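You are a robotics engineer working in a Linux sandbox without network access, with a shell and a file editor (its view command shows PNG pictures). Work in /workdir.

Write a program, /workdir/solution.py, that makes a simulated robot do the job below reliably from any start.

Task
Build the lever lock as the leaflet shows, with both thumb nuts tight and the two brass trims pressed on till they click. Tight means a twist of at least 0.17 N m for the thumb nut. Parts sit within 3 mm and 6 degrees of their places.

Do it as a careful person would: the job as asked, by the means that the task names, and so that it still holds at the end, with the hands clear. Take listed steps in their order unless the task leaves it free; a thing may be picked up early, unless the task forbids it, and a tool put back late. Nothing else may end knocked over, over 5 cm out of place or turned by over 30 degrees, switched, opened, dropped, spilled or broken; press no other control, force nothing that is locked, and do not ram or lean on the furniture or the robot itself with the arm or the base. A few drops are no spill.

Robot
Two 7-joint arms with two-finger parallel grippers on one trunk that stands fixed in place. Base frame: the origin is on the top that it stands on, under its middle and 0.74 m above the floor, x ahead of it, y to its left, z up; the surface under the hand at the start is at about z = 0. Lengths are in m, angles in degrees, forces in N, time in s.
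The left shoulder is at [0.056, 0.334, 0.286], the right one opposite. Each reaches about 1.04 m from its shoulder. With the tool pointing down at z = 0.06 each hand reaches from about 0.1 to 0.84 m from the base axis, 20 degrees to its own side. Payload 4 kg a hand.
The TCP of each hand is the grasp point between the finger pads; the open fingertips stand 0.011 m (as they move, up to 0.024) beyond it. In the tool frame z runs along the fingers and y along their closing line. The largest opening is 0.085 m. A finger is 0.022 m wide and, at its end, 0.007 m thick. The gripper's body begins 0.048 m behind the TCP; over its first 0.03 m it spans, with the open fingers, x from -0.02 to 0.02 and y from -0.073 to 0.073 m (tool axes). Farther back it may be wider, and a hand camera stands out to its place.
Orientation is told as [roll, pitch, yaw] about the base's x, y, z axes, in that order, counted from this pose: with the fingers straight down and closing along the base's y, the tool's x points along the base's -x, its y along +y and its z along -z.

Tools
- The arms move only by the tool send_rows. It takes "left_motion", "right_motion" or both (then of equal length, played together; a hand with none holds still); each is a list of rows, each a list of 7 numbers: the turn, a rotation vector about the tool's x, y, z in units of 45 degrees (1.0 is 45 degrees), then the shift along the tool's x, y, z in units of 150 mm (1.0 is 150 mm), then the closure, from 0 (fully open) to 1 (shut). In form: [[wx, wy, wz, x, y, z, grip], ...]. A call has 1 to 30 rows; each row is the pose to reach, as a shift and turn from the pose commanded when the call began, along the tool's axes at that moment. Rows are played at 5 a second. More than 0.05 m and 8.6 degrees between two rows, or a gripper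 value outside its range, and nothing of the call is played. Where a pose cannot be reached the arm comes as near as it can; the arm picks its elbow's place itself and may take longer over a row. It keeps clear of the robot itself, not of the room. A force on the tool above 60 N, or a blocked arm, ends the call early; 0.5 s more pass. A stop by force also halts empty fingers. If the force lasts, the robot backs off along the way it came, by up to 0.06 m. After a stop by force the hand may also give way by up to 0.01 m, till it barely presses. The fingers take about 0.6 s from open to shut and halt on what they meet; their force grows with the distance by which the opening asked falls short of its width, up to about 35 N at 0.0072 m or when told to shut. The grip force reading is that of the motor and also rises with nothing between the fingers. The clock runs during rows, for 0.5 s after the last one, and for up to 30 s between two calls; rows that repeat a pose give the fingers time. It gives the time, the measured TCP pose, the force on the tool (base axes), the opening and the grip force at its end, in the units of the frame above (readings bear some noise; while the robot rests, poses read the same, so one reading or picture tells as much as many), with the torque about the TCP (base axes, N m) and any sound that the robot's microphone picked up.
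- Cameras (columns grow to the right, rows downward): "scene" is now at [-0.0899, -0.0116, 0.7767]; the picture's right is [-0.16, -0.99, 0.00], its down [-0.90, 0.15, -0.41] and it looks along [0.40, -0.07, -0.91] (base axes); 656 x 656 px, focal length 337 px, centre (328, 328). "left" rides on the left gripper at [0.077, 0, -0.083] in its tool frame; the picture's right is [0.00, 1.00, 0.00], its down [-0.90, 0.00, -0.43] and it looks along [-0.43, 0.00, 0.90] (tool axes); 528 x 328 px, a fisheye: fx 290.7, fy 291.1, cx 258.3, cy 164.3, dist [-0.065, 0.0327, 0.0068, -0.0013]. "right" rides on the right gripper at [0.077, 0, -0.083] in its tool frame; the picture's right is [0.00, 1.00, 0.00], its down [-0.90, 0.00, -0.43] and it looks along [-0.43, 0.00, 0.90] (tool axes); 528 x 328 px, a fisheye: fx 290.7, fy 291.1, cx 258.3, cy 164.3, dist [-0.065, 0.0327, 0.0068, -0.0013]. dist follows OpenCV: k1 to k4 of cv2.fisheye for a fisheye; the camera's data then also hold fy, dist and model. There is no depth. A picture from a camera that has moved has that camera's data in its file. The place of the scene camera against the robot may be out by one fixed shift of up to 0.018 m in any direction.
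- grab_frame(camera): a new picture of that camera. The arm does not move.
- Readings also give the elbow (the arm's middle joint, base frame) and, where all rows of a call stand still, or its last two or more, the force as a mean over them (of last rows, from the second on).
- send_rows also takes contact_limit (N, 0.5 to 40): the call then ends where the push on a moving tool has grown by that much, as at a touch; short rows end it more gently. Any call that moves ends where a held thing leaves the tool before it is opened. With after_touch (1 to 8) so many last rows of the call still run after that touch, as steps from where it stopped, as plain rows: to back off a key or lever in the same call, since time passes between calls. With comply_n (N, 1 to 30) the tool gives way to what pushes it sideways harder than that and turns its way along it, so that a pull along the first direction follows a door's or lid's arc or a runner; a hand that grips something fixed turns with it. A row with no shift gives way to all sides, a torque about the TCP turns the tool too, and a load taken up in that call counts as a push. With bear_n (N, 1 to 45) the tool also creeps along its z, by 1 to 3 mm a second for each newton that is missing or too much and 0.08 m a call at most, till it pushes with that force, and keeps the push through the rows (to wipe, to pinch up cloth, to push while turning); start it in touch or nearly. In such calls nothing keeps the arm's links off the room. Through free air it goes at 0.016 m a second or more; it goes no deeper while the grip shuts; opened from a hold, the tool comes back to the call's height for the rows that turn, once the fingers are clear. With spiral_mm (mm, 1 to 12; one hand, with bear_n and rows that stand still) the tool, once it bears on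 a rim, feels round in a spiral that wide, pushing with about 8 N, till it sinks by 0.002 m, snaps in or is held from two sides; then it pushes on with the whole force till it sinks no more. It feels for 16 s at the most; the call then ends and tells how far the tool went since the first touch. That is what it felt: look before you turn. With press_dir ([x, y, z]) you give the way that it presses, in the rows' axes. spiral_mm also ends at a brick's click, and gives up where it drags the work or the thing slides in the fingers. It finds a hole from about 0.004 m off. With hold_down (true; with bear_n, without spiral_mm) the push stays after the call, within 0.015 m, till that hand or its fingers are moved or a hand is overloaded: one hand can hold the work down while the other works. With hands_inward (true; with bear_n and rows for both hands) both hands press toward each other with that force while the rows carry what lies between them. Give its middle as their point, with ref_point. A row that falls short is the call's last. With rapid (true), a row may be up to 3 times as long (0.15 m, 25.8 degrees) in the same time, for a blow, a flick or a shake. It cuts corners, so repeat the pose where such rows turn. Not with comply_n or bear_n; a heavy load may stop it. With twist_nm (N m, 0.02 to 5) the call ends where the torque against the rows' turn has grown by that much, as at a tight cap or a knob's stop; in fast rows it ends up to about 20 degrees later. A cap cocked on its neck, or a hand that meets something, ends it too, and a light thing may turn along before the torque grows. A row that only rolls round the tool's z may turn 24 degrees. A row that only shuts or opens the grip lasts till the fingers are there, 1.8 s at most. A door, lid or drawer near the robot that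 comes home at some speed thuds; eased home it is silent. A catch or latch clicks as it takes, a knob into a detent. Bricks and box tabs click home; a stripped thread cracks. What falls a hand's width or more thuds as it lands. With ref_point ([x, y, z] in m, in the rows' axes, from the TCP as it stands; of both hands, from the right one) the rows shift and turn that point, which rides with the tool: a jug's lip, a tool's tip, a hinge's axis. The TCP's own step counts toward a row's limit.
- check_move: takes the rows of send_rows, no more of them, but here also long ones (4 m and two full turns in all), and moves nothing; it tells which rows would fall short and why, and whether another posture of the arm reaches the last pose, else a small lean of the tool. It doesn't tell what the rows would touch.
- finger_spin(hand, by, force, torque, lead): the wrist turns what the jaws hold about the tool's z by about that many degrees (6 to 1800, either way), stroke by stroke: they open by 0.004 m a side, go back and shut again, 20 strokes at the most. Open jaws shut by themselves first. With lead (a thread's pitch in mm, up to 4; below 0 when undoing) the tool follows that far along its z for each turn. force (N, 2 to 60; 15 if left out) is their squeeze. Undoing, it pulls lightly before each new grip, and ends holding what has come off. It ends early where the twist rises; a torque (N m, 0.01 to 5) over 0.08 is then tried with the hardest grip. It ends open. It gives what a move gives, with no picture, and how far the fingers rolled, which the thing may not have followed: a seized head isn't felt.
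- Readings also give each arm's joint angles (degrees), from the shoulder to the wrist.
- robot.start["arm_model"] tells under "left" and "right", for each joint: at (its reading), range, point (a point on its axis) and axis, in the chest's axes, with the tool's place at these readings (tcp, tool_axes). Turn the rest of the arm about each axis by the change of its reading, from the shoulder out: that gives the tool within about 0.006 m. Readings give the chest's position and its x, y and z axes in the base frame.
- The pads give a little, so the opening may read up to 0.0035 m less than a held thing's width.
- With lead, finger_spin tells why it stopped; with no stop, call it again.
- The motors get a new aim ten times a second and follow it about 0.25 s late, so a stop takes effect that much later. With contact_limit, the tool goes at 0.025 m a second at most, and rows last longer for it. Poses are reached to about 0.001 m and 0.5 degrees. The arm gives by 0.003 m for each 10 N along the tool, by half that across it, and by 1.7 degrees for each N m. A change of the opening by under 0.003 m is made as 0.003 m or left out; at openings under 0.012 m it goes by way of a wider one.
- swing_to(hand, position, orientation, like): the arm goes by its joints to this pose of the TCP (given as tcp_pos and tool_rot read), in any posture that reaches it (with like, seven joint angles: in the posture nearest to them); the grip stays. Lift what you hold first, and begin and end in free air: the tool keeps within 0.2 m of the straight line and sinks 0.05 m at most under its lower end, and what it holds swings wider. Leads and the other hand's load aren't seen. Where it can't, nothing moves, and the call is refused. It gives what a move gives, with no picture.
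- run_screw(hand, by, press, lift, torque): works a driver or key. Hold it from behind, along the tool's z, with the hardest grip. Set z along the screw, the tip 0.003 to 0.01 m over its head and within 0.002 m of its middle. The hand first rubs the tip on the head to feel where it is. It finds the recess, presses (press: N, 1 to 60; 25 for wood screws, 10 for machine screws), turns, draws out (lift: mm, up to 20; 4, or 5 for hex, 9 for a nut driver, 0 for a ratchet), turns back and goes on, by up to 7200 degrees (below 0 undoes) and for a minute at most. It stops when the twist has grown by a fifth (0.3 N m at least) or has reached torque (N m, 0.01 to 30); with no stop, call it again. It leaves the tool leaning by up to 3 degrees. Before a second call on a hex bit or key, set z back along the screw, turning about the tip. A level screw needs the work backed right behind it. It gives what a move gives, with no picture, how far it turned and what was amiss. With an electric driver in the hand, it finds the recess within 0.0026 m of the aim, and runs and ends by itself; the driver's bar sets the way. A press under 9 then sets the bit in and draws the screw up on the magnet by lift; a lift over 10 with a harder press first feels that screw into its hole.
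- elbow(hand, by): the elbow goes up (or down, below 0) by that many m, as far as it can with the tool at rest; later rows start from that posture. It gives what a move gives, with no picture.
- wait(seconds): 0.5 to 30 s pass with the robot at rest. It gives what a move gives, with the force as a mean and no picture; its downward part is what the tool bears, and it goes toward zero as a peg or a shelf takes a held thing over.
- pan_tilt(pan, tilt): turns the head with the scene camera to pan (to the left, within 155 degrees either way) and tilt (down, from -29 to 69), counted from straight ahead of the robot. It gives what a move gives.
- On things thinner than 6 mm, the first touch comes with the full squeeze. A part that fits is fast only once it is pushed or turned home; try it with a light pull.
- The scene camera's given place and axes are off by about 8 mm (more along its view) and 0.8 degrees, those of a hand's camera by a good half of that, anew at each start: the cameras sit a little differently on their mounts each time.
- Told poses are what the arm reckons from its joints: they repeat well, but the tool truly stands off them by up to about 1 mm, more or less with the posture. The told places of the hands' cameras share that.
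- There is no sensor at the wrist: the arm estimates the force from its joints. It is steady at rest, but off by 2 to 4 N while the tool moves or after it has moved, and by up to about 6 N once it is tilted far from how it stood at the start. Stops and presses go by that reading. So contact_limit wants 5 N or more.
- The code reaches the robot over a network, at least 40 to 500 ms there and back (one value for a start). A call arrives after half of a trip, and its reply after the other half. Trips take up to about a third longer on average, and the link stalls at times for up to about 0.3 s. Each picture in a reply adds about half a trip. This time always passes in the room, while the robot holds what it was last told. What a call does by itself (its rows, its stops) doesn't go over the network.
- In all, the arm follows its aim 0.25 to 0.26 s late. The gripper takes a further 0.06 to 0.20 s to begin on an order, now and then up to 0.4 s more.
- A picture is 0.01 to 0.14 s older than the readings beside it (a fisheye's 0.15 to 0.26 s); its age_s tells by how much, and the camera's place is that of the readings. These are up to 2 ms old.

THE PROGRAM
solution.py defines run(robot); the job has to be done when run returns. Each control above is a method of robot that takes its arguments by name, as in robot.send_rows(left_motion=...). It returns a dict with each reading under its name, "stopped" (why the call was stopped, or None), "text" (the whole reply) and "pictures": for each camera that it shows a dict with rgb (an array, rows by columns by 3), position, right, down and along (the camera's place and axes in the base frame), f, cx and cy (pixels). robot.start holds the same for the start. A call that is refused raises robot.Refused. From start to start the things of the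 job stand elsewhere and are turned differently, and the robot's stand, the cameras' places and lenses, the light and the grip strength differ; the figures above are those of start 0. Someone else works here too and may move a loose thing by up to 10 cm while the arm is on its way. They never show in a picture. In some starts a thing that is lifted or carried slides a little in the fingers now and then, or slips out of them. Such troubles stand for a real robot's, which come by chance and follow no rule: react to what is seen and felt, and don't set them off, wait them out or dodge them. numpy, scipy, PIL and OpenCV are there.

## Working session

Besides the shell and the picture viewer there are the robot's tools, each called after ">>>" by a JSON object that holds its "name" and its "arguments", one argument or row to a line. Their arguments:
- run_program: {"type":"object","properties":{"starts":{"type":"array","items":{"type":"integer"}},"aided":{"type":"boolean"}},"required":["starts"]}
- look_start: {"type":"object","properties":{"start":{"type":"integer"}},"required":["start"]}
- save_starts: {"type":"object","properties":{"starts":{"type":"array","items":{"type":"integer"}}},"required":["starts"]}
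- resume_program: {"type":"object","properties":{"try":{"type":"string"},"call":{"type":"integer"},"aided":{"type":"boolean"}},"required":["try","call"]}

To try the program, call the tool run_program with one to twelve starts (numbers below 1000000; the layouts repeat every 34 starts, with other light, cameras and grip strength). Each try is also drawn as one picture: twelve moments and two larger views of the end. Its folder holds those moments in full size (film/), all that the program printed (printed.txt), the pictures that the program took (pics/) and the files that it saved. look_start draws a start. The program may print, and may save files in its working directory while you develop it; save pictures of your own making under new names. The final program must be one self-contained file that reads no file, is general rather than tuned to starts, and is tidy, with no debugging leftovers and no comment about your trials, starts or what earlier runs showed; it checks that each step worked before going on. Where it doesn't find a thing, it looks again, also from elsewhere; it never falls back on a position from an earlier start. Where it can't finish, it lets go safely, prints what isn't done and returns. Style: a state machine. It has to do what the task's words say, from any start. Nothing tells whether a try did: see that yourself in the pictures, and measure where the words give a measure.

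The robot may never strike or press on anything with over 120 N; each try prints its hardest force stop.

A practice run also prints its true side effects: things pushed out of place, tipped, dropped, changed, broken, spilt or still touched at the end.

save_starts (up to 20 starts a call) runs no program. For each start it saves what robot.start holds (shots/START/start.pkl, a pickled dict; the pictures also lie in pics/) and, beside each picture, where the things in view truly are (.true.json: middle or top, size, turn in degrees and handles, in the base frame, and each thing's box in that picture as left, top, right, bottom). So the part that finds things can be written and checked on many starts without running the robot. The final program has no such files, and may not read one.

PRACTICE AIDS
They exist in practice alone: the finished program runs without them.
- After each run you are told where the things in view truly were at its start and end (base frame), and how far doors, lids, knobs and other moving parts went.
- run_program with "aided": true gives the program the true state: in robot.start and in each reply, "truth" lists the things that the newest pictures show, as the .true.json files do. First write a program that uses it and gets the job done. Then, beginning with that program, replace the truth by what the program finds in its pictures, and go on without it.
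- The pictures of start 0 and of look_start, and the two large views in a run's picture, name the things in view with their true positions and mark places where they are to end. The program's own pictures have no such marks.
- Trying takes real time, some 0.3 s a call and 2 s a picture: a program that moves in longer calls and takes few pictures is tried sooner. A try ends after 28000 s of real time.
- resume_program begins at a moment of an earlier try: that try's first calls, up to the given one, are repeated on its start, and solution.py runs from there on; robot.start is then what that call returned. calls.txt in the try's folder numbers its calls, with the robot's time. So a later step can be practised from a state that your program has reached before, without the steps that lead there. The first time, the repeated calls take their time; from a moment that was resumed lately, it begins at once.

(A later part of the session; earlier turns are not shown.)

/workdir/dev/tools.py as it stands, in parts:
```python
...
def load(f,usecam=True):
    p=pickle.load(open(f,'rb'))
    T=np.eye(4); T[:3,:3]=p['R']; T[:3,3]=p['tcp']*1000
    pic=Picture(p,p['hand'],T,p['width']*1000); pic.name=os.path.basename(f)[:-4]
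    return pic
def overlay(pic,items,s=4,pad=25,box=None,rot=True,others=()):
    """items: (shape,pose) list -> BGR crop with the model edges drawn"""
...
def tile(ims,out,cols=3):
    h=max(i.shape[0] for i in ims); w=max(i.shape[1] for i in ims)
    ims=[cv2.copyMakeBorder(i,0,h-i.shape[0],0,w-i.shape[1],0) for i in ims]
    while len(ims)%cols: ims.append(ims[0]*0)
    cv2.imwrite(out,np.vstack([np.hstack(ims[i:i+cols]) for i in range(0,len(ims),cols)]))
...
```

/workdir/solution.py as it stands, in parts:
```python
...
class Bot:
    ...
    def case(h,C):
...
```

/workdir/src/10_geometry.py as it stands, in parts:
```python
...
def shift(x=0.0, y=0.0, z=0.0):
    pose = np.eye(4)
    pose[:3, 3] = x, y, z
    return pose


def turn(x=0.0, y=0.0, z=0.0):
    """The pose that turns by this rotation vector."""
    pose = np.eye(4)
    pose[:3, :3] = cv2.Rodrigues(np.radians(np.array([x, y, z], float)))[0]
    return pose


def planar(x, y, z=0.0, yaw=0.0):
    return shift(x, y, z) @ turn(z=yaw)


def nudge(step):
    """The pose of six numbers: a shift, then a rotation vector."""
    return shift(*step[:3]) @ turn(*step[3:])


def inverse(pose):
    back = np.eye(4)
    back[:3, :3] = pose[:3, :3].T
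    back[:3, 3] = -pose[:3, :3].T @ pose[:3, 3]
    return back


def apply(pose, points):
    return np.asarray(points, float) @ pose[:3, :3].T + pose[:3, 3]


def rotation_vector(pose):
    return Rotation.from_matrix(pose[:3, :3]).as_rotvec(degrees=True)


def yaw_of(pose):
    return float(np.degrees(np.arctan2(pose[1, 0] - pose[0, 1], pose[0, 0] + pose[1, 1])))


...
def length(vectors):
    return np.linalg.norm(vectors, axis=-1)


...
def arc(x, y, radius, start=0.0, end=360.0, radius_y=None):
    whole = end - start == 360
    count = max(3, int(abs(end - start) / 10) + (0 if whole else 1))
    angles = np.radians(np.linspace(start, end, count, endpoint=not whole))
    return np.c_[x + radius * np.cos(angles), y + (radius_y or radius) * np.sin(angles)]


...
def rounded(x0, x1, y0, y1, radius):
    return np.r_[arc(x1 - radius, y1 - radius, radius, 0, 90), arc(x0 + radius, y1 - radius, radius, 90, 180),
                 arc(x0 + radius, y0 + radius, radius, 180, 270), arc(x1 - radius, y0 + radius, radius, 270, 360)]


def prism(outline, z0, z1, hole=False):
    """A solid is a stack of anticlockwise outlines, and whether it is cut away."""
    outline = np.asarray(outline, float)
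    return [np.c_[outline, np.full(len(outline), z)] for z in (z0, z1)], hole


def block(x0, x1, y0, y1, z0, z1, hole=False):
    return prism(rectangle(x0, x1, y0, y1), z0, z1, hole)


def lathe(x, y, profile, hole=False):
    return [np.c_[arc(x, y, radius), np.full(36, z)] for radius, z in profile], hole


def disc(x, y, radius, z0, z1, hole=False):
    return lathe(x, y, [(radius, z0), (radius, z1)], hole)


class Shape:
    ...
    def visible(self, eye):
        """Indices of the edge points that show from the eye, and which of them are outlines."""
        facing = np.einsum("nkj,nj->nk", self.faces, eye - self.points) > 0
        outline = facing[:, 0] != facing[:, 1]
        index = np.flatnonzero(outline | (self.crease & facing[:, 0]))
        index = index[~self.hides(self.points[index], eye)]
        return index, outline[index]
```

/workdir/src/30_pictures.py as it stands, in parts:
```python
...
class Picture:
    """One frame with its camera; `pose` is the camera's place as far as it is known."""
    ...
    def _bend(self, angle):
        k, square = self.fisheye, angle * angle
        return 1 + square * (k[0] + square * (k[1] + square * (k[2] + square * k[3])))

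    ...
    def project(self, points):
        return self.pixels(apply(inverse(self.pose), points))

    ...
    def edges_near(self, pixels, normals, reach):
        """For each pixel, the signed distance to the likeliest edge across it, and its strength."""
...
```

View /workdir/v/leaf.png

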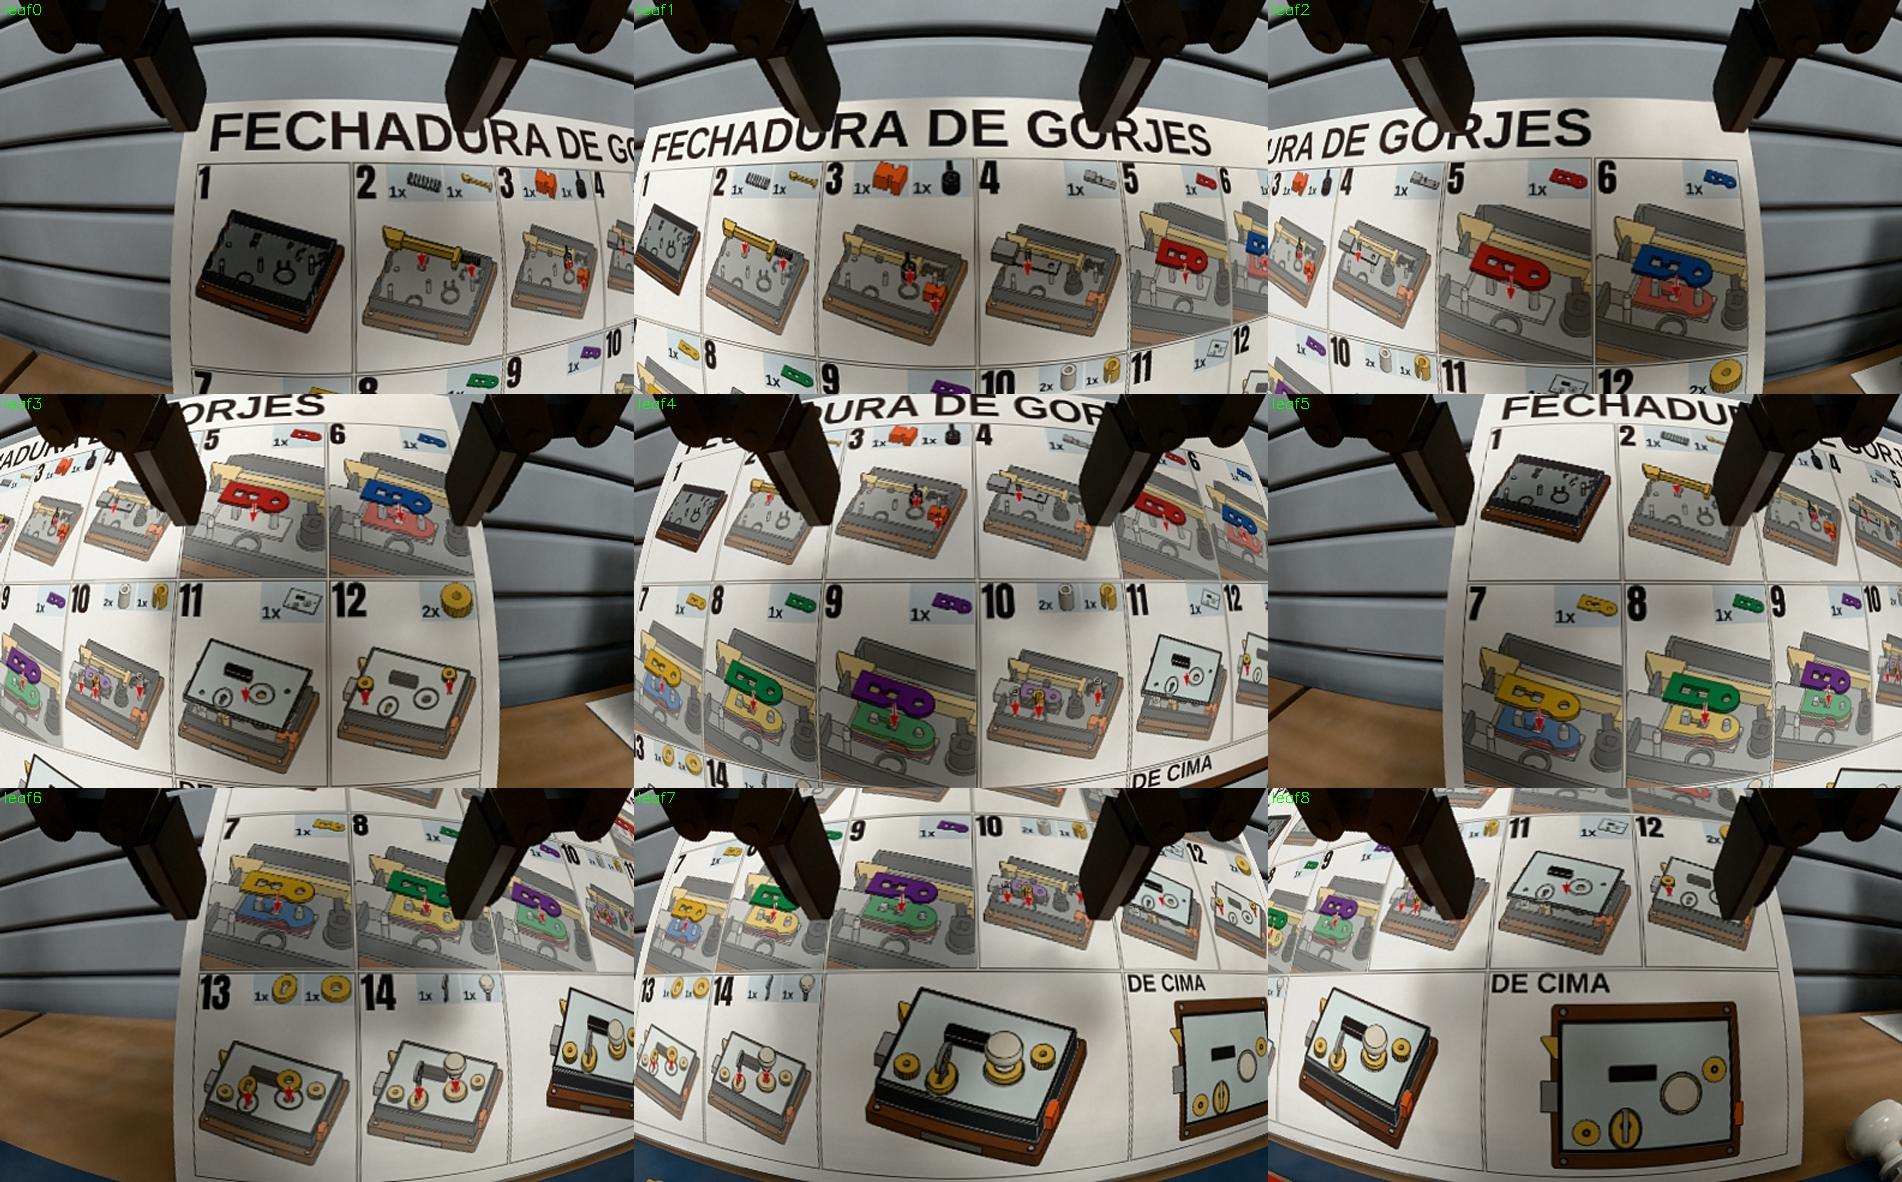

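View /workdir/v/c.png

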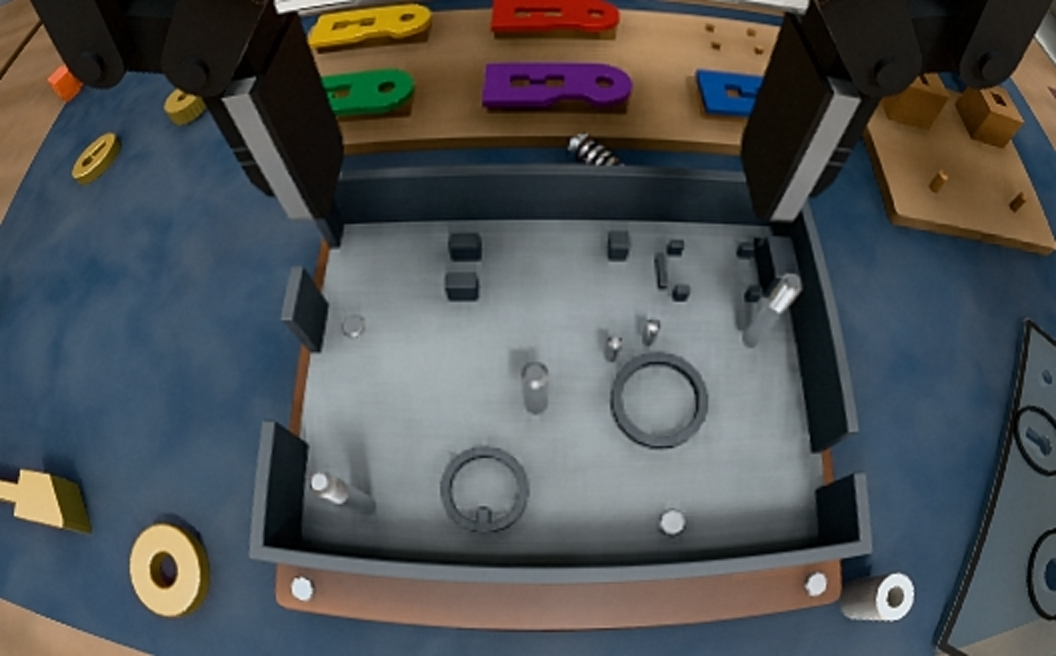

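```bash
cd /workdir && cat > src/20_shapes.py <<'E'


# ----------------------------------------------------------------------------------------------
# The lock's case. Its axes: x along the long side, y from the keyhole's wall toward the latch.
# ----------------------------------------------------------------------------------------------

FLOOR, RIM, STUD_TOP, PLATE = 22.5, 46.8, 60.3, 3.9
PIVOT, SPINDLE, KEYHOLE = (-8, -8), (28, -8), (-22, -34)
STUDS = (-56, -40), (60, 12)


def pin(x, y, radius, top):
    return lathe(x, y, [(radius, FLOOR), (radius, top - 1.5), (radius - 1, top)])


def ring(x, y, inner, outer, z0, z1):
    return disc(x, y, outer, z0, z1), disc(x, y, inner, z0, z1, hole=True)


def keyhole(radius, slot, reach):
    start = np.degrees(np.arcsin(slot / radius))
    return np.r_[arc(0, 0, radius, start - 90, 270 - start), [(-slot, -reach), (slot, -reach)]]


CASE = Shape(
    prism(rounded(-86, 86, -74, 74, 3), 0.6, 17.8),
    block(-80, 80, -60, 60, 17.8, FLOOR),
    prism([(-80, -60), (80, -60), (80, -38.1), (76.15, -38.1), (76.15, -56.15), (-76.15, -56.15),
           (-76.15, -22.9), (-80, -22.9)], FLOOR, RIM),
    prism([(80, -26), (80, 60), (-80, 60), (-80, 46), (-76.15, 46), (-76.15, 56.15), (76.15, 56.15),
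           (76.15, -26)], FLOOR, RIM),
    block(-80, -76.15, 7, 24.1, FLOOR, RIM),
    *ring(*SPINDLE, 11.4, 14.5, FLOOR, 25.5), *ring(*KEYHOLE, 9.35, 12.3, FLOOR, 25.1),
    block(-23.45, -20.55, -43.3, -39.05, FLOOR, 25.1),
    pin(*PIVOT, 3.45, 47), pin(14.35, 6.8, 2, 34), pin(26.05, 12, 2, 34),
    *(pin(x, y, 3.05, STUD_TOP) for x, y in STUDS),
    block(-35.8, -26.2, 39.8, 45, FLOOR, 30.5), block(-35.8, -26.2, 25.2, 30.3, FLOOR, 30.5),
    block(15.2, 21.3, 39.9, 45.8, FLOOR, 30.6), block(30.7, 33.4, 29.2, 40.8, FLOOR, 25.7),
    block(66.8, 76.15, 27.2, 42.8, FLOOR, 35.4),
    *(block(x - 2.2, x + 2.2, y - 1.3, y + 1.3, FLOOR, 28) for x in (37.5, 62.6) for y in (26.7, 43.5)),
    *(disc(x, y, 3.35, 17.8, 19.3) for x in (-76.45, 76.45) for y in (-67.2, 67.2)),
    disc(30, -44.1, 3.35, FLOOR, 23.7), disc(-66.2, 15.9, 3.35, FLOOR, 23.7),
    spacing=1.5)
E
cat >> src/30_pictures.py <<'E'

    @functools.cached_property
    def edge_field(self):
        """Each pixel's edge direction as a doubled angle, of length 0 (flat) to 1 (a clear edge)."""
        smooth = cv2.GaussianBlur(self.image, (0, 0), 0.6)
        gx, gy = (cv2.Sobel(smooth, cv2.CV_32F, *order, scale=0.125) for order in ((1, 0), (0, 1)))
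        xx, yy, xy = (gx * gx).sum(2), (gy * gy).sum(2), (gx * gy).sum(2)
        faint = 0.3 * (smooth.max(2) + 30)
        return np.dstack([xx - yy, 2 * xy]) / (xx + yy + faint)[..., None]

    def silhouette(self, shape, pose, corner=(0, 0), size=None):
        """A mask of the shape, in the whole picture or in a window of it."""
        mask = np.zeros(self.rgb.shape[:2] if size is None else size[::-1], np.uint8)
        for rings, hole in shape.solids:
            rings = np.round((self.project(apply(pose @ inverse(shape.drawn), rings)) - corner) * 16).astype(np.int32)
            if hole:
                cv2.fillPoly(mask, [rings[-1]], 0, shift=4)
                continue
            ahead = np.roll(rings, -1, 1)
            for polygon in (*rings, *np.stack([rings[:-1], ahead[:-1], ahead[1:], rings[1:]], 2).reshape(-1, 4, 2)):
                cv2.fillPoly(mask, [polygon], 1, shift=4)
        return mask

    def on_plane(self, pixels, z):
        """Where the rays through these pixels meet the level plane at height z."""
        rays = np.concatenate([(pixels - self.centre) / self.focal, np.ones_like(pixels[..., :1])], -1)
        if self.fisheye is not None:
            angle = bent = length(rays[..., :2]) + 1e-9
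            for _ in range(6):
                angle = bent / self._bend(angle)
            rays[..., 2] = bent / np.tan(angle)
        rays = rays @ self.pose[:3, :3].T
        return self.eye + rays * ((z - self.eye[2]) / np.minimum(rays[..., 2], -1e-3))[..., None]


def edge_equations(picture, shape, pose, frame, index, reach):
    """Normal equations for the small motion, in `frame`, that lays the shape's edges on the picture's."""
    points = apply(pose, shape.points[index])
    pixels, normals = picture.normals(points, shape.tangents[index] @ pose[:3, :3].T)
    offset, strength = picture.edges_near(pixels, normals, reach)
    weight = np.clip(strength / 15, 0, 1) ** 2 / (1 + (offset / (0.4 * reach)) ** 2) ** 2
    pull = np.sum((picture.project(points + 0.01 * frame[:3, :3].T[:, None]) - pixels) * normals, 2).T / 0.01
    slopes = np.c_[pull, np.radians(np.cross(apply(inverse(frame), points), pull))]
    weight *= min(1.0, 150 / len(index)) / (0.5 * reach) ** 2
    return slopes.T @ (slopes * weight[:, None]), slopes.T @ (weight * offset)


def fit(pictures, shape, pose, spread, frame=None, others=(), reaches=(3, 2, 1.4, 1, 1)):
    """Fits the pose to the pictures' edges; it may stray by about `spread` along and round the axes of `frame`."""
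    frame = shift(*pose[:3, 3]) if frame is None else frame
    prior = np.diag(1 / np.maximum(spread, 1e-3) ** 2)
    held, total = inverse(frame) @ pose, np.zeros(6)
    for count, reach in enumerate(reaches):
        if count % 3 == 0:
            shown = [picture.visible(shape, pose, others)[0] for picture in pictures]
        matrix, pull = prior.copy(), -prior @ total
        for picture, index in zip(pictures, shown):
            if len(index) > 5:
                more, harder = edge_equations(picture, shape, pose, frame @ shift(*total[:3]), index, reach)
                matrix, pull = matrix + more, pull + harder
        total += np.linalg.solve(matrix, pull)
        pose = frame @ nudge(total) @ held
    return pose


def agreement(picture, shape, pose, others=()):
    """The share of the shape's visible edges that the picture bears out; 0 if too few are in sight."""
    index, outline = picture.visible(shape, pose, others)
    if len(index) < 12:
        return 0.0
    pixels, normals = picture.normals(apply(pose, shape.points[index]), shape.tangents[index] @ pose[:3, :3].T)
    offset, strength = picture.edges_near(pixels, normals, 1.0)
    good = np.clip(strength / 12, 0, 1) * np.exp(-0.5 * (offset / 0.7) ** 2)
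    return float(np.average(good, weights=np.where(outline, 1.0, 0.4)))


def match(picture, shape, poses, radius, tint=None):
    """Slides the shape in each pose over the picture, by up to `radius` mm; gives scores and poses, best first.

    `tint` tells for each pixel, from 0 to 1, how well it fits the shape's colour."""
    layers = picture.edge_field if tint is None else np.dstack([picture.edge_field, tint])
    found = []
    for pose in poses:
        eye = apply(inverse(pose), picture.eye)
        index, outline = shape.visible(eye)
        pixels, normals = picture.normals(apply(pose, shape.points[index]), shape.tangents[index] @ pose[:3, :3].T)
        middle = apply(pose, shape.points.mean(0))
        scale = picture.focal[0] / length(middle - picture.eye)
        slide, rim = int(radius * scale) + 1, max(2, int(2.5 * scale))
        corner = np.floor(pixels.min(0)).astype(int) - rim - 1
        size = np.ceil(pixels.max(0)).astype(int) - corner + rim + 2
        if size.max() > 2 * layers.shape[1]:
            continue
        weights = np.where(outline, 1.0, 0.4)
        doubled = np.c_[normals[:, 0] ** 2 - normals[:, 1] ** 2, 2 * normals[:, 0] * normals[:, 1]]
        template = np.zeros((size[1], size[0], layers.shape[2]), np.float32)
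        cells = np.round(pixels - corner).astype(int)
        np.add.at(template[..., :2], (cells[:, 1], cells[:, 0]), doubled * (weights / weights.sum())[:, None])
        if tint is not None:
            body = picture.silhouette(shape, pose, corner, size)
            around = cv2.dilate(body, np.ones((2 * rim + 1, 2 * rim + 1), np.uint8)) - body
            template[..., 2] = 0.7 * body / body.sum() - 0.5 * around / around.sum()
        origin = np.float32([[1, 0, slide - corner[0]], [0, 1, slide - corner[1]]])
        window = cv2.warpAffine(layers, origin, tuple(map(int, size + 2 * slide)), flags=cv2.INTER_NEAREST)
        _, score, _, best = cv2.minMaxLoc(cv2.matchTemplate(window, template, cv2.TM_CCORR))
        moved = picture.on_plane(picture.project(middle) + best - slide, middle[2])
        found.append((score, shift(*(moved - middle)) @ pose))
    return sorted(found, key=lambda item: -item[0])
E
sed -i '1s/^/import functools\n\n/' src/10_geometry.py
cat > dev/scene0.py <<'E'
exec(open('/workdir/dev/tools.py').read())
import json
def truth(s):
    th=json.load(open(f'/workdir/shots/{s}/pics/000_scene.true.json'))['things']
    return th
res={}; ims=[]
for s in range(34):
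    st=pickle.load(open(f'/workdir/shots/{s}/start.pkl','rb'))
    pic=Picture(st['pictures']['scene'],'scene'); pic.name=str(s)
    th={t['name']:t for t in truth(s)}
    L=[t for n,t in th.items() if 'lever plate' in n]
    yaw=L[0]['yaw']; yaw0=round(yaw/90)*90
    c=np.mean([t['centre'] for t in L],0)*1000
    g=planar(c[0],c[1],0,yaw0)@shift(0,-155)
    t=time.time()
    f=match(pic,CASE,[g@turn(z=a) for a in range(-24,25,3)],70)
    T=fit([pic],CASE,f[0][1],[10,10,3,0,0,10])
    print(s,'%.2f'%f[0][0],T[:3,3],'%.1f'%yaw_of(T),'lever yaw',yaw,'agree %.2f'%agreement(pic,CASE,T),'dist L %.0f R %.0f'%(length(T[:2,3]-(60,330)),length(T[:2,3]-(60,-330))),'%.1fs'%(time.time()-t), st['left_elbow'],st['left_tcp_pos'])
    res[s]=T; ims.append(overlay(pic,[(CASE,T)],2,(55,55),rot=False))
pickle.dump(res,open('/workdir/dev/cases.pkl','wb'))
tile(ims,'/workdir/v/a.png',8)
E
python dev/scene0.py
```

```text
0 0.56 [ 280.73 -103.99   -4.53] -89.7 lever yaw -90.0 agree 0.82 dist L 487 R 316 0.3s [0.2141, 0.4901, 0.644] [0.3961, 0.2335, 0.328]
1 0.50 [283.91 -94.23  -3.26] -90.1 lever yaw -93.0 agree 0.72 dist L 480 R 325 0.2s [0.241, 0.448, 0.6471] [0.4837, 0.2485, 0.328]
2 0.51 [216.51 347.13  -3.52] -89.7 lever yaw -89.0 agree 0.65 dist L 157 R 695 0.2s [0.184, 0.3489, 0.6871] [0.4331, 0.509, 0.2721]
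3 0.46 [310.28 393.39  -0.25] -90.3 lever yaw -97.0 agree 0.73 dist L 258 R 765 0.2s [0.1079, 0.336, 0.7041] [0.3602, 0.5136, 0.3331]
4 0.46 [409.73  11.3    1.3 ] -0.4 lever yaw 0.0 agree 0.75 dist L 473 R 489 0.2s [0.1231, 0.3459, 0.702] [0.4051, 0.2161, 0.3437]
5 0.45 [278.17 285.1   -1.45] -89.6 lever yaw -97.0 agree 0.67 dist L 223 R 653 0.2s [0.1219, 0.2919, 0.6999] [0.3998, 0.4247, 0.3275]
6 0.57 [ 311.32 -103.99   -2.75] -89.6 lever yaw -94.0 agree 0.79 dist L 502 R 338 0.2s [0.1969, 0.4632, 0.6611] [0.4598, 0.2899, 0.3441]
7 0.49 [311.04 389.26   0.03] -90.3 lever yaw -87.0 agree 0.72 dist L 258 R 762 0.2s [0.077, 0.3399, 0.7059] [0.3465, 0.4987, 0.3616]
8 0.54 [269.12 303.64  -2.3 ] -90.0 lever yaw -91.0 agree 0.76 dist L 211 R 667 0.2s [0.275, 0.364, 0.6458] [0.5019, 0.5728, 0.2795]
9 0.58 [404.95 -35.66   3.83] -0.1 lever yaw -1.0 agree 0.81 dist L 503 R 453 0.2s [0.172, 0.348, 0.6909] [0.4182, 0.19, 0.2662]
10 0.39 [422.82  -6.95  -3.36] -0.2 lever yaw 1.0 agree 0.72 dist L 495 R 486 0.2s [0.2891, 0.275, 0.634] [0.5374, 0.0819, 0.3194]
11 0.58 [ 284.96 -122.63   -0.07] -90.2 lever yaw -87.0 agree 0.82 dist L 505 R 306 0.2s [0.197, 0.461, 0.6621] [0.402, 0.222, 0.3435]
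12 0.57 [404.54 -14.07  -1.76] -0.4 lever yaw 10.0 agree 0.82 dist L 487 R 467 0.2s [0.1721, 0.387, 0.687] [0.4619, 0.2864, 0.3081]
13 0.58 [185.2  105.37  -5.66] -90.7 lever yaw -90.0 agree 0.78 dist L 257 R 453 0.2s [0.1418, 0.3299, 0.6991] [0.4266, 0.4594, 0.3613]
14 0.56 [315.38 291.95  -2.23] -89.6 lever yaw -94.0 agree 0.78 dist L 258 R 672 0.2s [0.2052, 0.3199, 0.6812] [0.4608, 0.4858, 0.2916]
15 0.50 [200.26  96.61  -0.96] -90.1 lever yaw -92.0 agree 0.82 dist L 272 R 449 0.2s [0.2248, 0.358, 0.672] [0.4651, 0.5387, 0.273]
16 0.43 [244.84 338.41  -0.63] -89.5 lever yaw -88.0 agree 0.69 dist L 185 R 694 0.3s [0.098, 0.3441, 0.7051] [0.3565, 0.5157, 0.3493]
17 0.49 [289.13 398.92  -2.  ] -89.8 lever yaw -90.0 agree 0.73 dist L 239 R 764 0.2s [0.192, 0.4231, 0.6739] [0.4223, 0.6217, 0.2817]
18 0.48 [ 311.82 -102.88   -0.35] -89.7 lever yaw -94.0 agree 0.74 dist L 501 R 339 0.2s [0.1849, 0.329, 0.6881] [0.4341, 0.152, 0.3019]
19 0.43 [287.97 408.46   0.05] -90.3 lever yaw -85.0 agree 0.72 dist L 241 R 773 0.2s [0.2032, 0.423, 0.6712] [0.421, 0.6288, 0.2654]
20 0.50 [385.33   6.42  -4.5 ] 0.2 lever yaw -8.0 agree 0.77 dist L 459 R 468 0.2s [0.239, 0.193, 0.641] [0.5157, 0.3294, 0.2701]
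21 0.47 [274.43 391.21  -0.8 ] -90.3 lever yaw -91.0 agree 0.75 dist L 223 R 752 0.2s [0.198, 0.4119, 0.6751] [0.4209, 0.623, 0.2966]
22 0.39 [241.71 353.87  -1.37] -90.2 lever yaw -94.0 agree 0.66 dist L 183 R 708 0.2s [0.1409, 0.486, 0.668] [0.2056, 0.7811, 0.2726]
23 0.54 [405.13   6.43  -3.27] -0.2 lever yaw -1.0 agree 0.81 dist L 473 R 482 0.2s [0.1969, 0.3251, 0.6841] [0.4392, 0.1348, 0.3102]
24 0.51 [415.3  -11.82  -4.65] 0.1 lever yaw -6.0 agree 0.79 dist L 493 R 477 0.2s [0.1311, 0.3439, 0.7] [0.4083, 0.2105, 0.3279]
25 0.61 [285.98 -96.29   0.23] -89.9 lever yaw -93.0 agree 0.81 dist L 482 R 325 0.2s [0.1898, 0.349, 0.686] [0.4316, 0.158, 0.3105]
26 0.44 [300.22 408.67   0.52] -89.8 lever yaw -92.0 agree 0.66 dist L 253 R 777 0.2s [0.26, 0.314, 0.6561] [0.4907, 0.5175, 0.2772]
27 0.56 [286.63 -83.35  -3.22] -89.3 lever yaw -89.0 agree 0.81 dist L 471 R 335 0.2s [0.125, 0.3171, 0.7011] [0.36, 0.1102, 0.3639]
28 0.48 [402.44   2.86   2.56] -0.0 lever yaw 5.0 agree 0.79 dist L 474 R 478 0.2s [0.1691, 0.3372, 0.692] [0.4225, 0.1823, 0.2812]
29 0.20 [279.7  406.61   0.08] -90.1 lever yaw -93.0 agree 0.45 dist L 233 R 769 0.2s [0.1531, 0.4861, 0.6659] [0.2082, 0.7816, 0.2647]
30 0.56 [179.85  81.71  -3.52] -90.5 lever yaw -91.0 agree 0.77 dist L 276 R 429 0.2s [0.1408, 0.3118, 0.698] [0.4005, 0.4826, 0.3354]
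31 0.46 [238.02 337.89  -1.95] -89.4 lever yaw -90.0 agree 0.75 dist L 178 R 691 0.2s [0.104, 0.342, 0.7039] [0.3666, 0.5107, 0.3584]
32 0.49 [403.42  -2.92   1.21] 0.2 lever yaw 0.0 agree 0.81 dist L 478 R 474 0.2s [0.0411, 0.3511, 0.706] [0.3501, 0.298, 0.3676]
33 0.56 [422.06 -21.03   2.21] -0.4 lever yaw 2.0 agree 0.77 dist L 504 R 476 0.2s [0.113, 0.096, 0.6319] [0.336, 0.3141, 0.2812]
```

View /workdir/v/a.png

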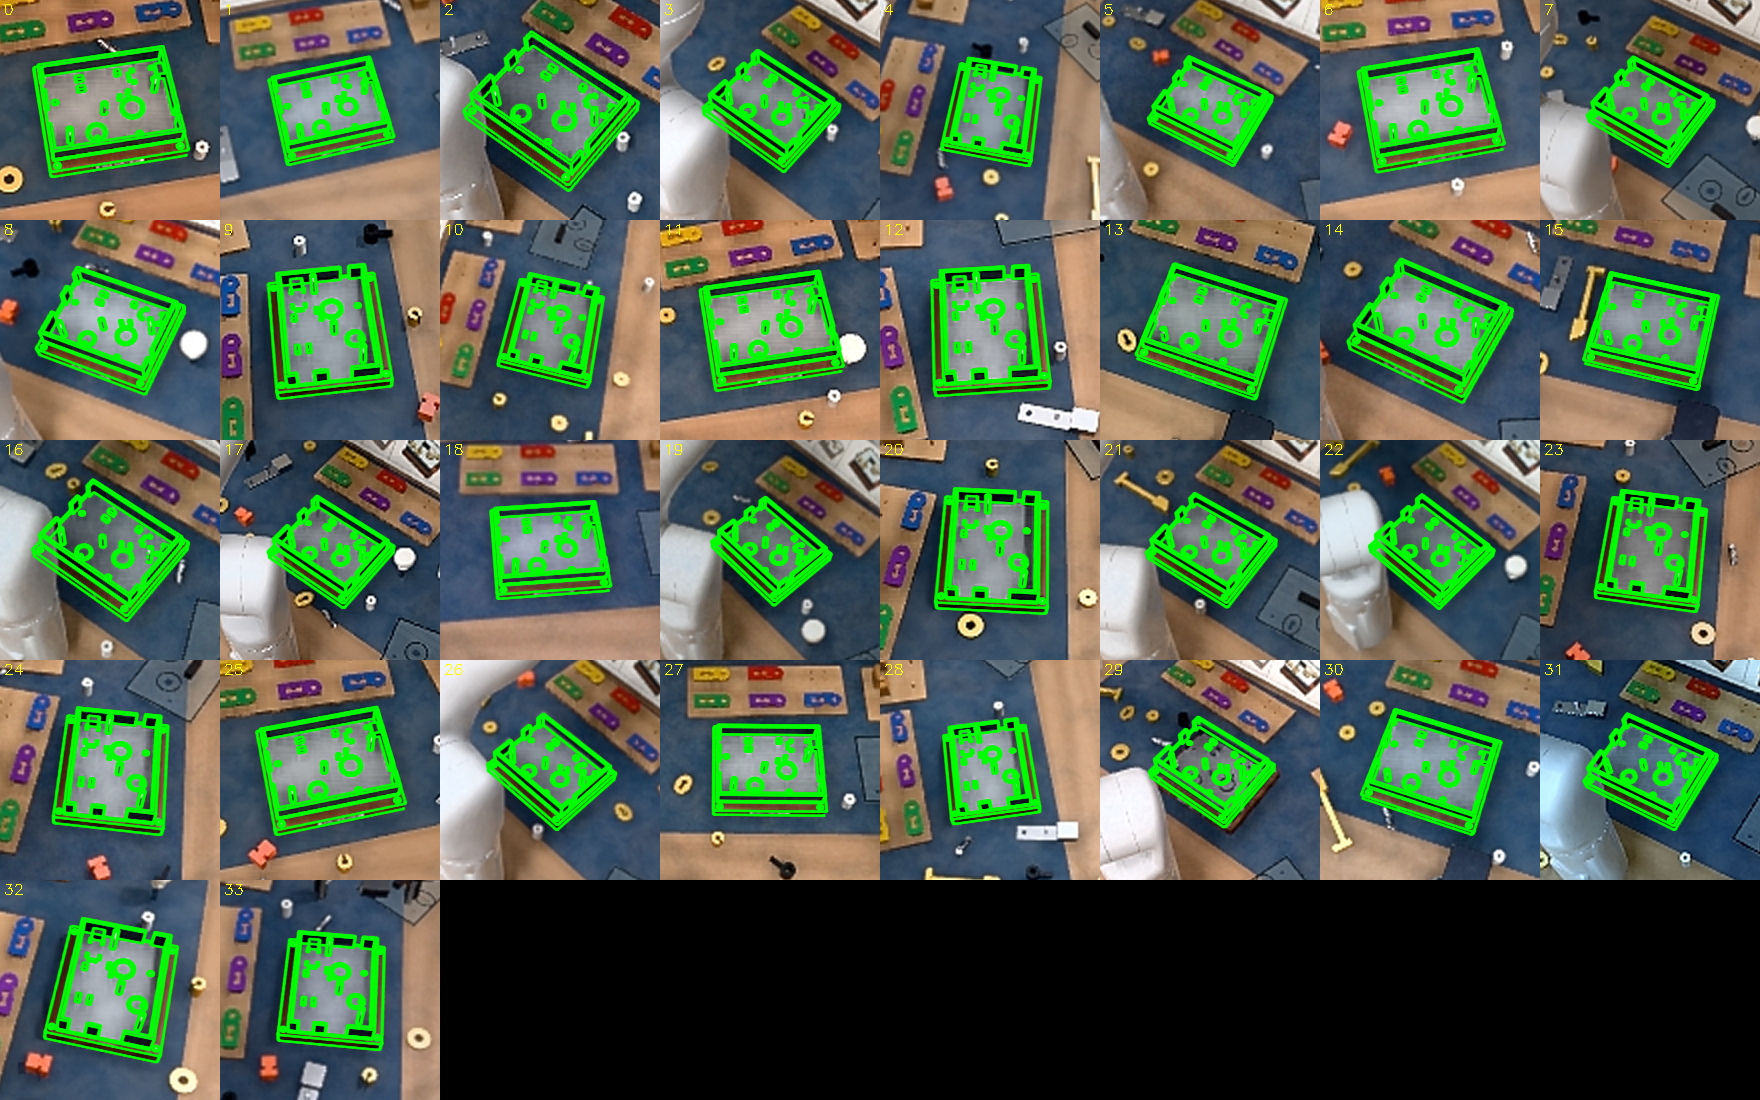

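```bash
cd /workdir
cat > dev/bot.py <<'E'
exec(open('/workdir/dev/tools.py').read())
DOWN=turn(y=180)
def tool_at(x,y,z,yaw=0,lean=0): return planar(x,y,z,yaw)@turn(y=-lean)@DOWN
class Bot:
    def __init__(s,robot): s.r=robot; s.last=robot.start; s.g={'left':0.,'right':0.}
    def call(s,name,**k):
        r=getattr(s.r,name)(**k)
        if 'left_tcp_pos' in r: s.last=r
        return r
    def tool(s,h):
        T=shift(*np.array(s.last[h+'_tcp_pos'])*1000); T[:3,:3]=Rotation.from_euler('xyz',s.last[h+'_tool_rot'],degrees=True).as_matrix(); return T@DOWN
    def row(s,h,D): return [*map(float,rotation_vector(D)/45),*map(float,D[:3,3]/150),float(s.g[h])]
    def move(s,h,T,g=None,step=45,hold=0,**k):
        if g is not None: s.g[h]=g
        D=inverse(s.tool(h))@T; x=np.r_[D[:3,3],rotation_vector(D)]
        n=max(1,int(np.ceil(max(length(x[:3])/step,length(x[3:])/8))))
        if n+hold>30:
            s.move(h,s.tool(h)@nudge(x/2),step=step,**k); return s.move(h,T,step=step,hold=hold,**k)
        r=s.call('send_rows',**{h+'_motion':[s.row(h,nudge(x*min(i,n)/n)) for i in range(1,n+hold+1)]},**k)
        if r['stopped']: print('STOPPED',r['stopped'])
        return r
    def swing(s,h,T,**k):
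        return s.call('swing_to',hand=h,position=list(map(float,T[:3,3]/1000)),orientation=list(map(float,Rotation.from_matrix((T@inverse(DOWN))[:3,:3]).as_euler('xyz',degrees=True))),**k)
    def snap(s,h,name):
        r=s.call('grab_frame',camera=h); pic=dict(r['pictures'][h])
        if h!='scene':
            T=s.tool(h); pic['tcp'],pic['R']=T[:3,3]/1000,T[:3,:3]; pic['width']=s.last[h+'_width']
        pic['hand']=h; pic['last']={k:v for k,v in s.last.items() if k not in('pictures','truth')}
        pickle.dump(pic,open(name+'.pkl','wb')); cv2.imwrite(name+'.png',pic['rgb'][:,:,::-1])
        return pic
E
cat > solution.py <<'E'
exec(open('/workdir/dev/bot.py').read())
def run(robot):
    b=Bot(robot)
    def st(h,tag=''):
        l=b.last; print(tag,h,b.tool(h)[:3,3],l[h+'_tool_rot'],'F',l[h+'_ft_force'],'w',l[h+'_width'],'J',l[h+'_joint angles'],'E',l[h+'_elbow'],'t',l['time_s'],flush=True)
    if b.tool('left')[1,3]<400:
        b.move('right',tool_at(330,-120,200,-90)); st('right')
        Tl=shift(330,-10,170)@turn(x=-90)@turn(y=-90)@DOWN@turn(z=0)
        R=np.eye(4); R[:3,:3]=np.array([[0,0,1],[1,0,0],[0,1,0]]).T*np.array([1,-1,-1]); 
        R[:3,1]=np.cross(R[:3,2],R[:3,0])
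        Tl=shift(330,10,205)@R@turn(y=15)
        b.move('left',tool_at(330,150,330))
        b.move('left',shift(0,60,60)@Tl); b.move('left',Tl); st('left')
        for yaw in (-90,-180,-270):
            for g in (0,0.5,0.8):
                b.move('right',tool_at(330,-120-(40 if yaw!=-90 else 0),200,yaw),g=g,hold=3); st('right',g)
                b.snap('left',f'side{-yaw}_{int(g*10)}')
        b.move('left',shift(0,60,60)@Tl); b.move('left',tool_at(330,330,330))
        b.move('right',tool_at(300,-130,110,-90),g=0); st('right')
        for i,d in enumerate([(0.3,0,0),(0.3,0,0),(-0.3,0,0),(-1,0,0),(0,0.3,0),(0,0.3,0),(0,-0.3,0),(0,-1,0),(0,0,0.5),(0,0,-0.5),(0,0,0),(0,0,20),(0,0,-20),(0,0,0)]):
            r=b.call('send_rows',right_motion=[b.row('right',shift(*d))]); st('right',d); b.snap('right',f'fine{i:02d}')
        for i,d in enumerate([(0.3,0,0),(-0.3,0,0),(0,0.3,0),(0,-.3,0),(0,0,0.3),(0,0,-.3)]):
            r=b.call('send_rows',right_motion=[b.row('right',turn(*d))]); st('right',d); b.snap('right',f'fine{i+14:02d}')
        for g in (0.1,0.2,0.3,0.4,0.5,0.6,0.7,0.8,0.85,0.9,0.95,1,0.95,0.9,0.8,0.7):
            b.g['right']=g; r=b.call('send_rows',right_motion=[b.row('right',np.eye(4))]); print(g,r['right_width'],r['right_gripper_force'],r['time_s']); b.snap('right',f'open{g}')
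        b.move('right',tool_at(300,-130,150,-90),g=1)
        b.move('right',tool_at(400,-420,150,-90)); b.move('right',tool_at(390,-420,34,-90)); st('right')
        r=b.move('right',tool_at(390,-420,15,-90),step=2,contact_limit=6); print(r['text'])
        for i in range(4):
            b.call('send_rows',right_motion=[b.row('right',shift(z=1))]*3); st('right','push')
        for i in range(7):
            b.call('send_rows',right_motion=[b.row('right',shift(z=-1))]*3); st('right','back')
        b.move('right',tool_at(390,-420,200,-90))
    else:
        st('left')
        r=b.call('elbow',hand='left',by=0.3); st('left','elbow'); print(r['text'])
        for yaw in (60,120,180):
            b.move('left',tool_at(380,400,300,yaw)); st('left')
        b.move('left',tool_at(330,380,110,180)); st('left')
        for x,lean in [(310,0),(290,0),(280,0),(270,0),(260,0),(260,8),(240,8),(240,15),(220,15),(220,22),(200,22),(180,30)]:
            T=tool_at(x,380,110,185,lean)
            t=time.time(); r=b.call('check_move',left_motion=[b.row('left',inverse(b.tool('left'))@T)]); print('CHECK',time.time()-t,{k:v for k,v in r.items() if k not in b.last or k=='text' or k=='stopped'})
            r=b.move('left',T); st('left',(x,lean)); print('   ',r['text'].split('\n')[0:2] if 'short' in r['text'] else '')
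        b.snap('scene','fold')
        b.move('left',tool_at(380,400,300,180)); st('left')
        for p in [(330,600),(150,750),(0,750)]:
            b.move('left',tool_at(*p,330,200)); st('left')
        b.move('right',tool_at(350,0,300,-90)); st('right')
        b.move('right',tool_at(300,250,150,-100)); st('right')
        for y,lean in [(330,0),(350,0),(365,0),(380,0),(380,8),(410,8),(410,15),(440,15),(460,22)]:
            T=tool_at(280,y,110,-90,-lean)
            r=b.call('check_move',right_motion=[b.row('right',inverse(b.tool('right'))@T)]); print('CHECK',r['text'])
            r=b.move('right',T); st('right',(y,lean))
        b.snap('scene','stretch')
        b.move('right',tool_at(300,250,250,-100)); st('right')
E
```

```text
(no output)
```

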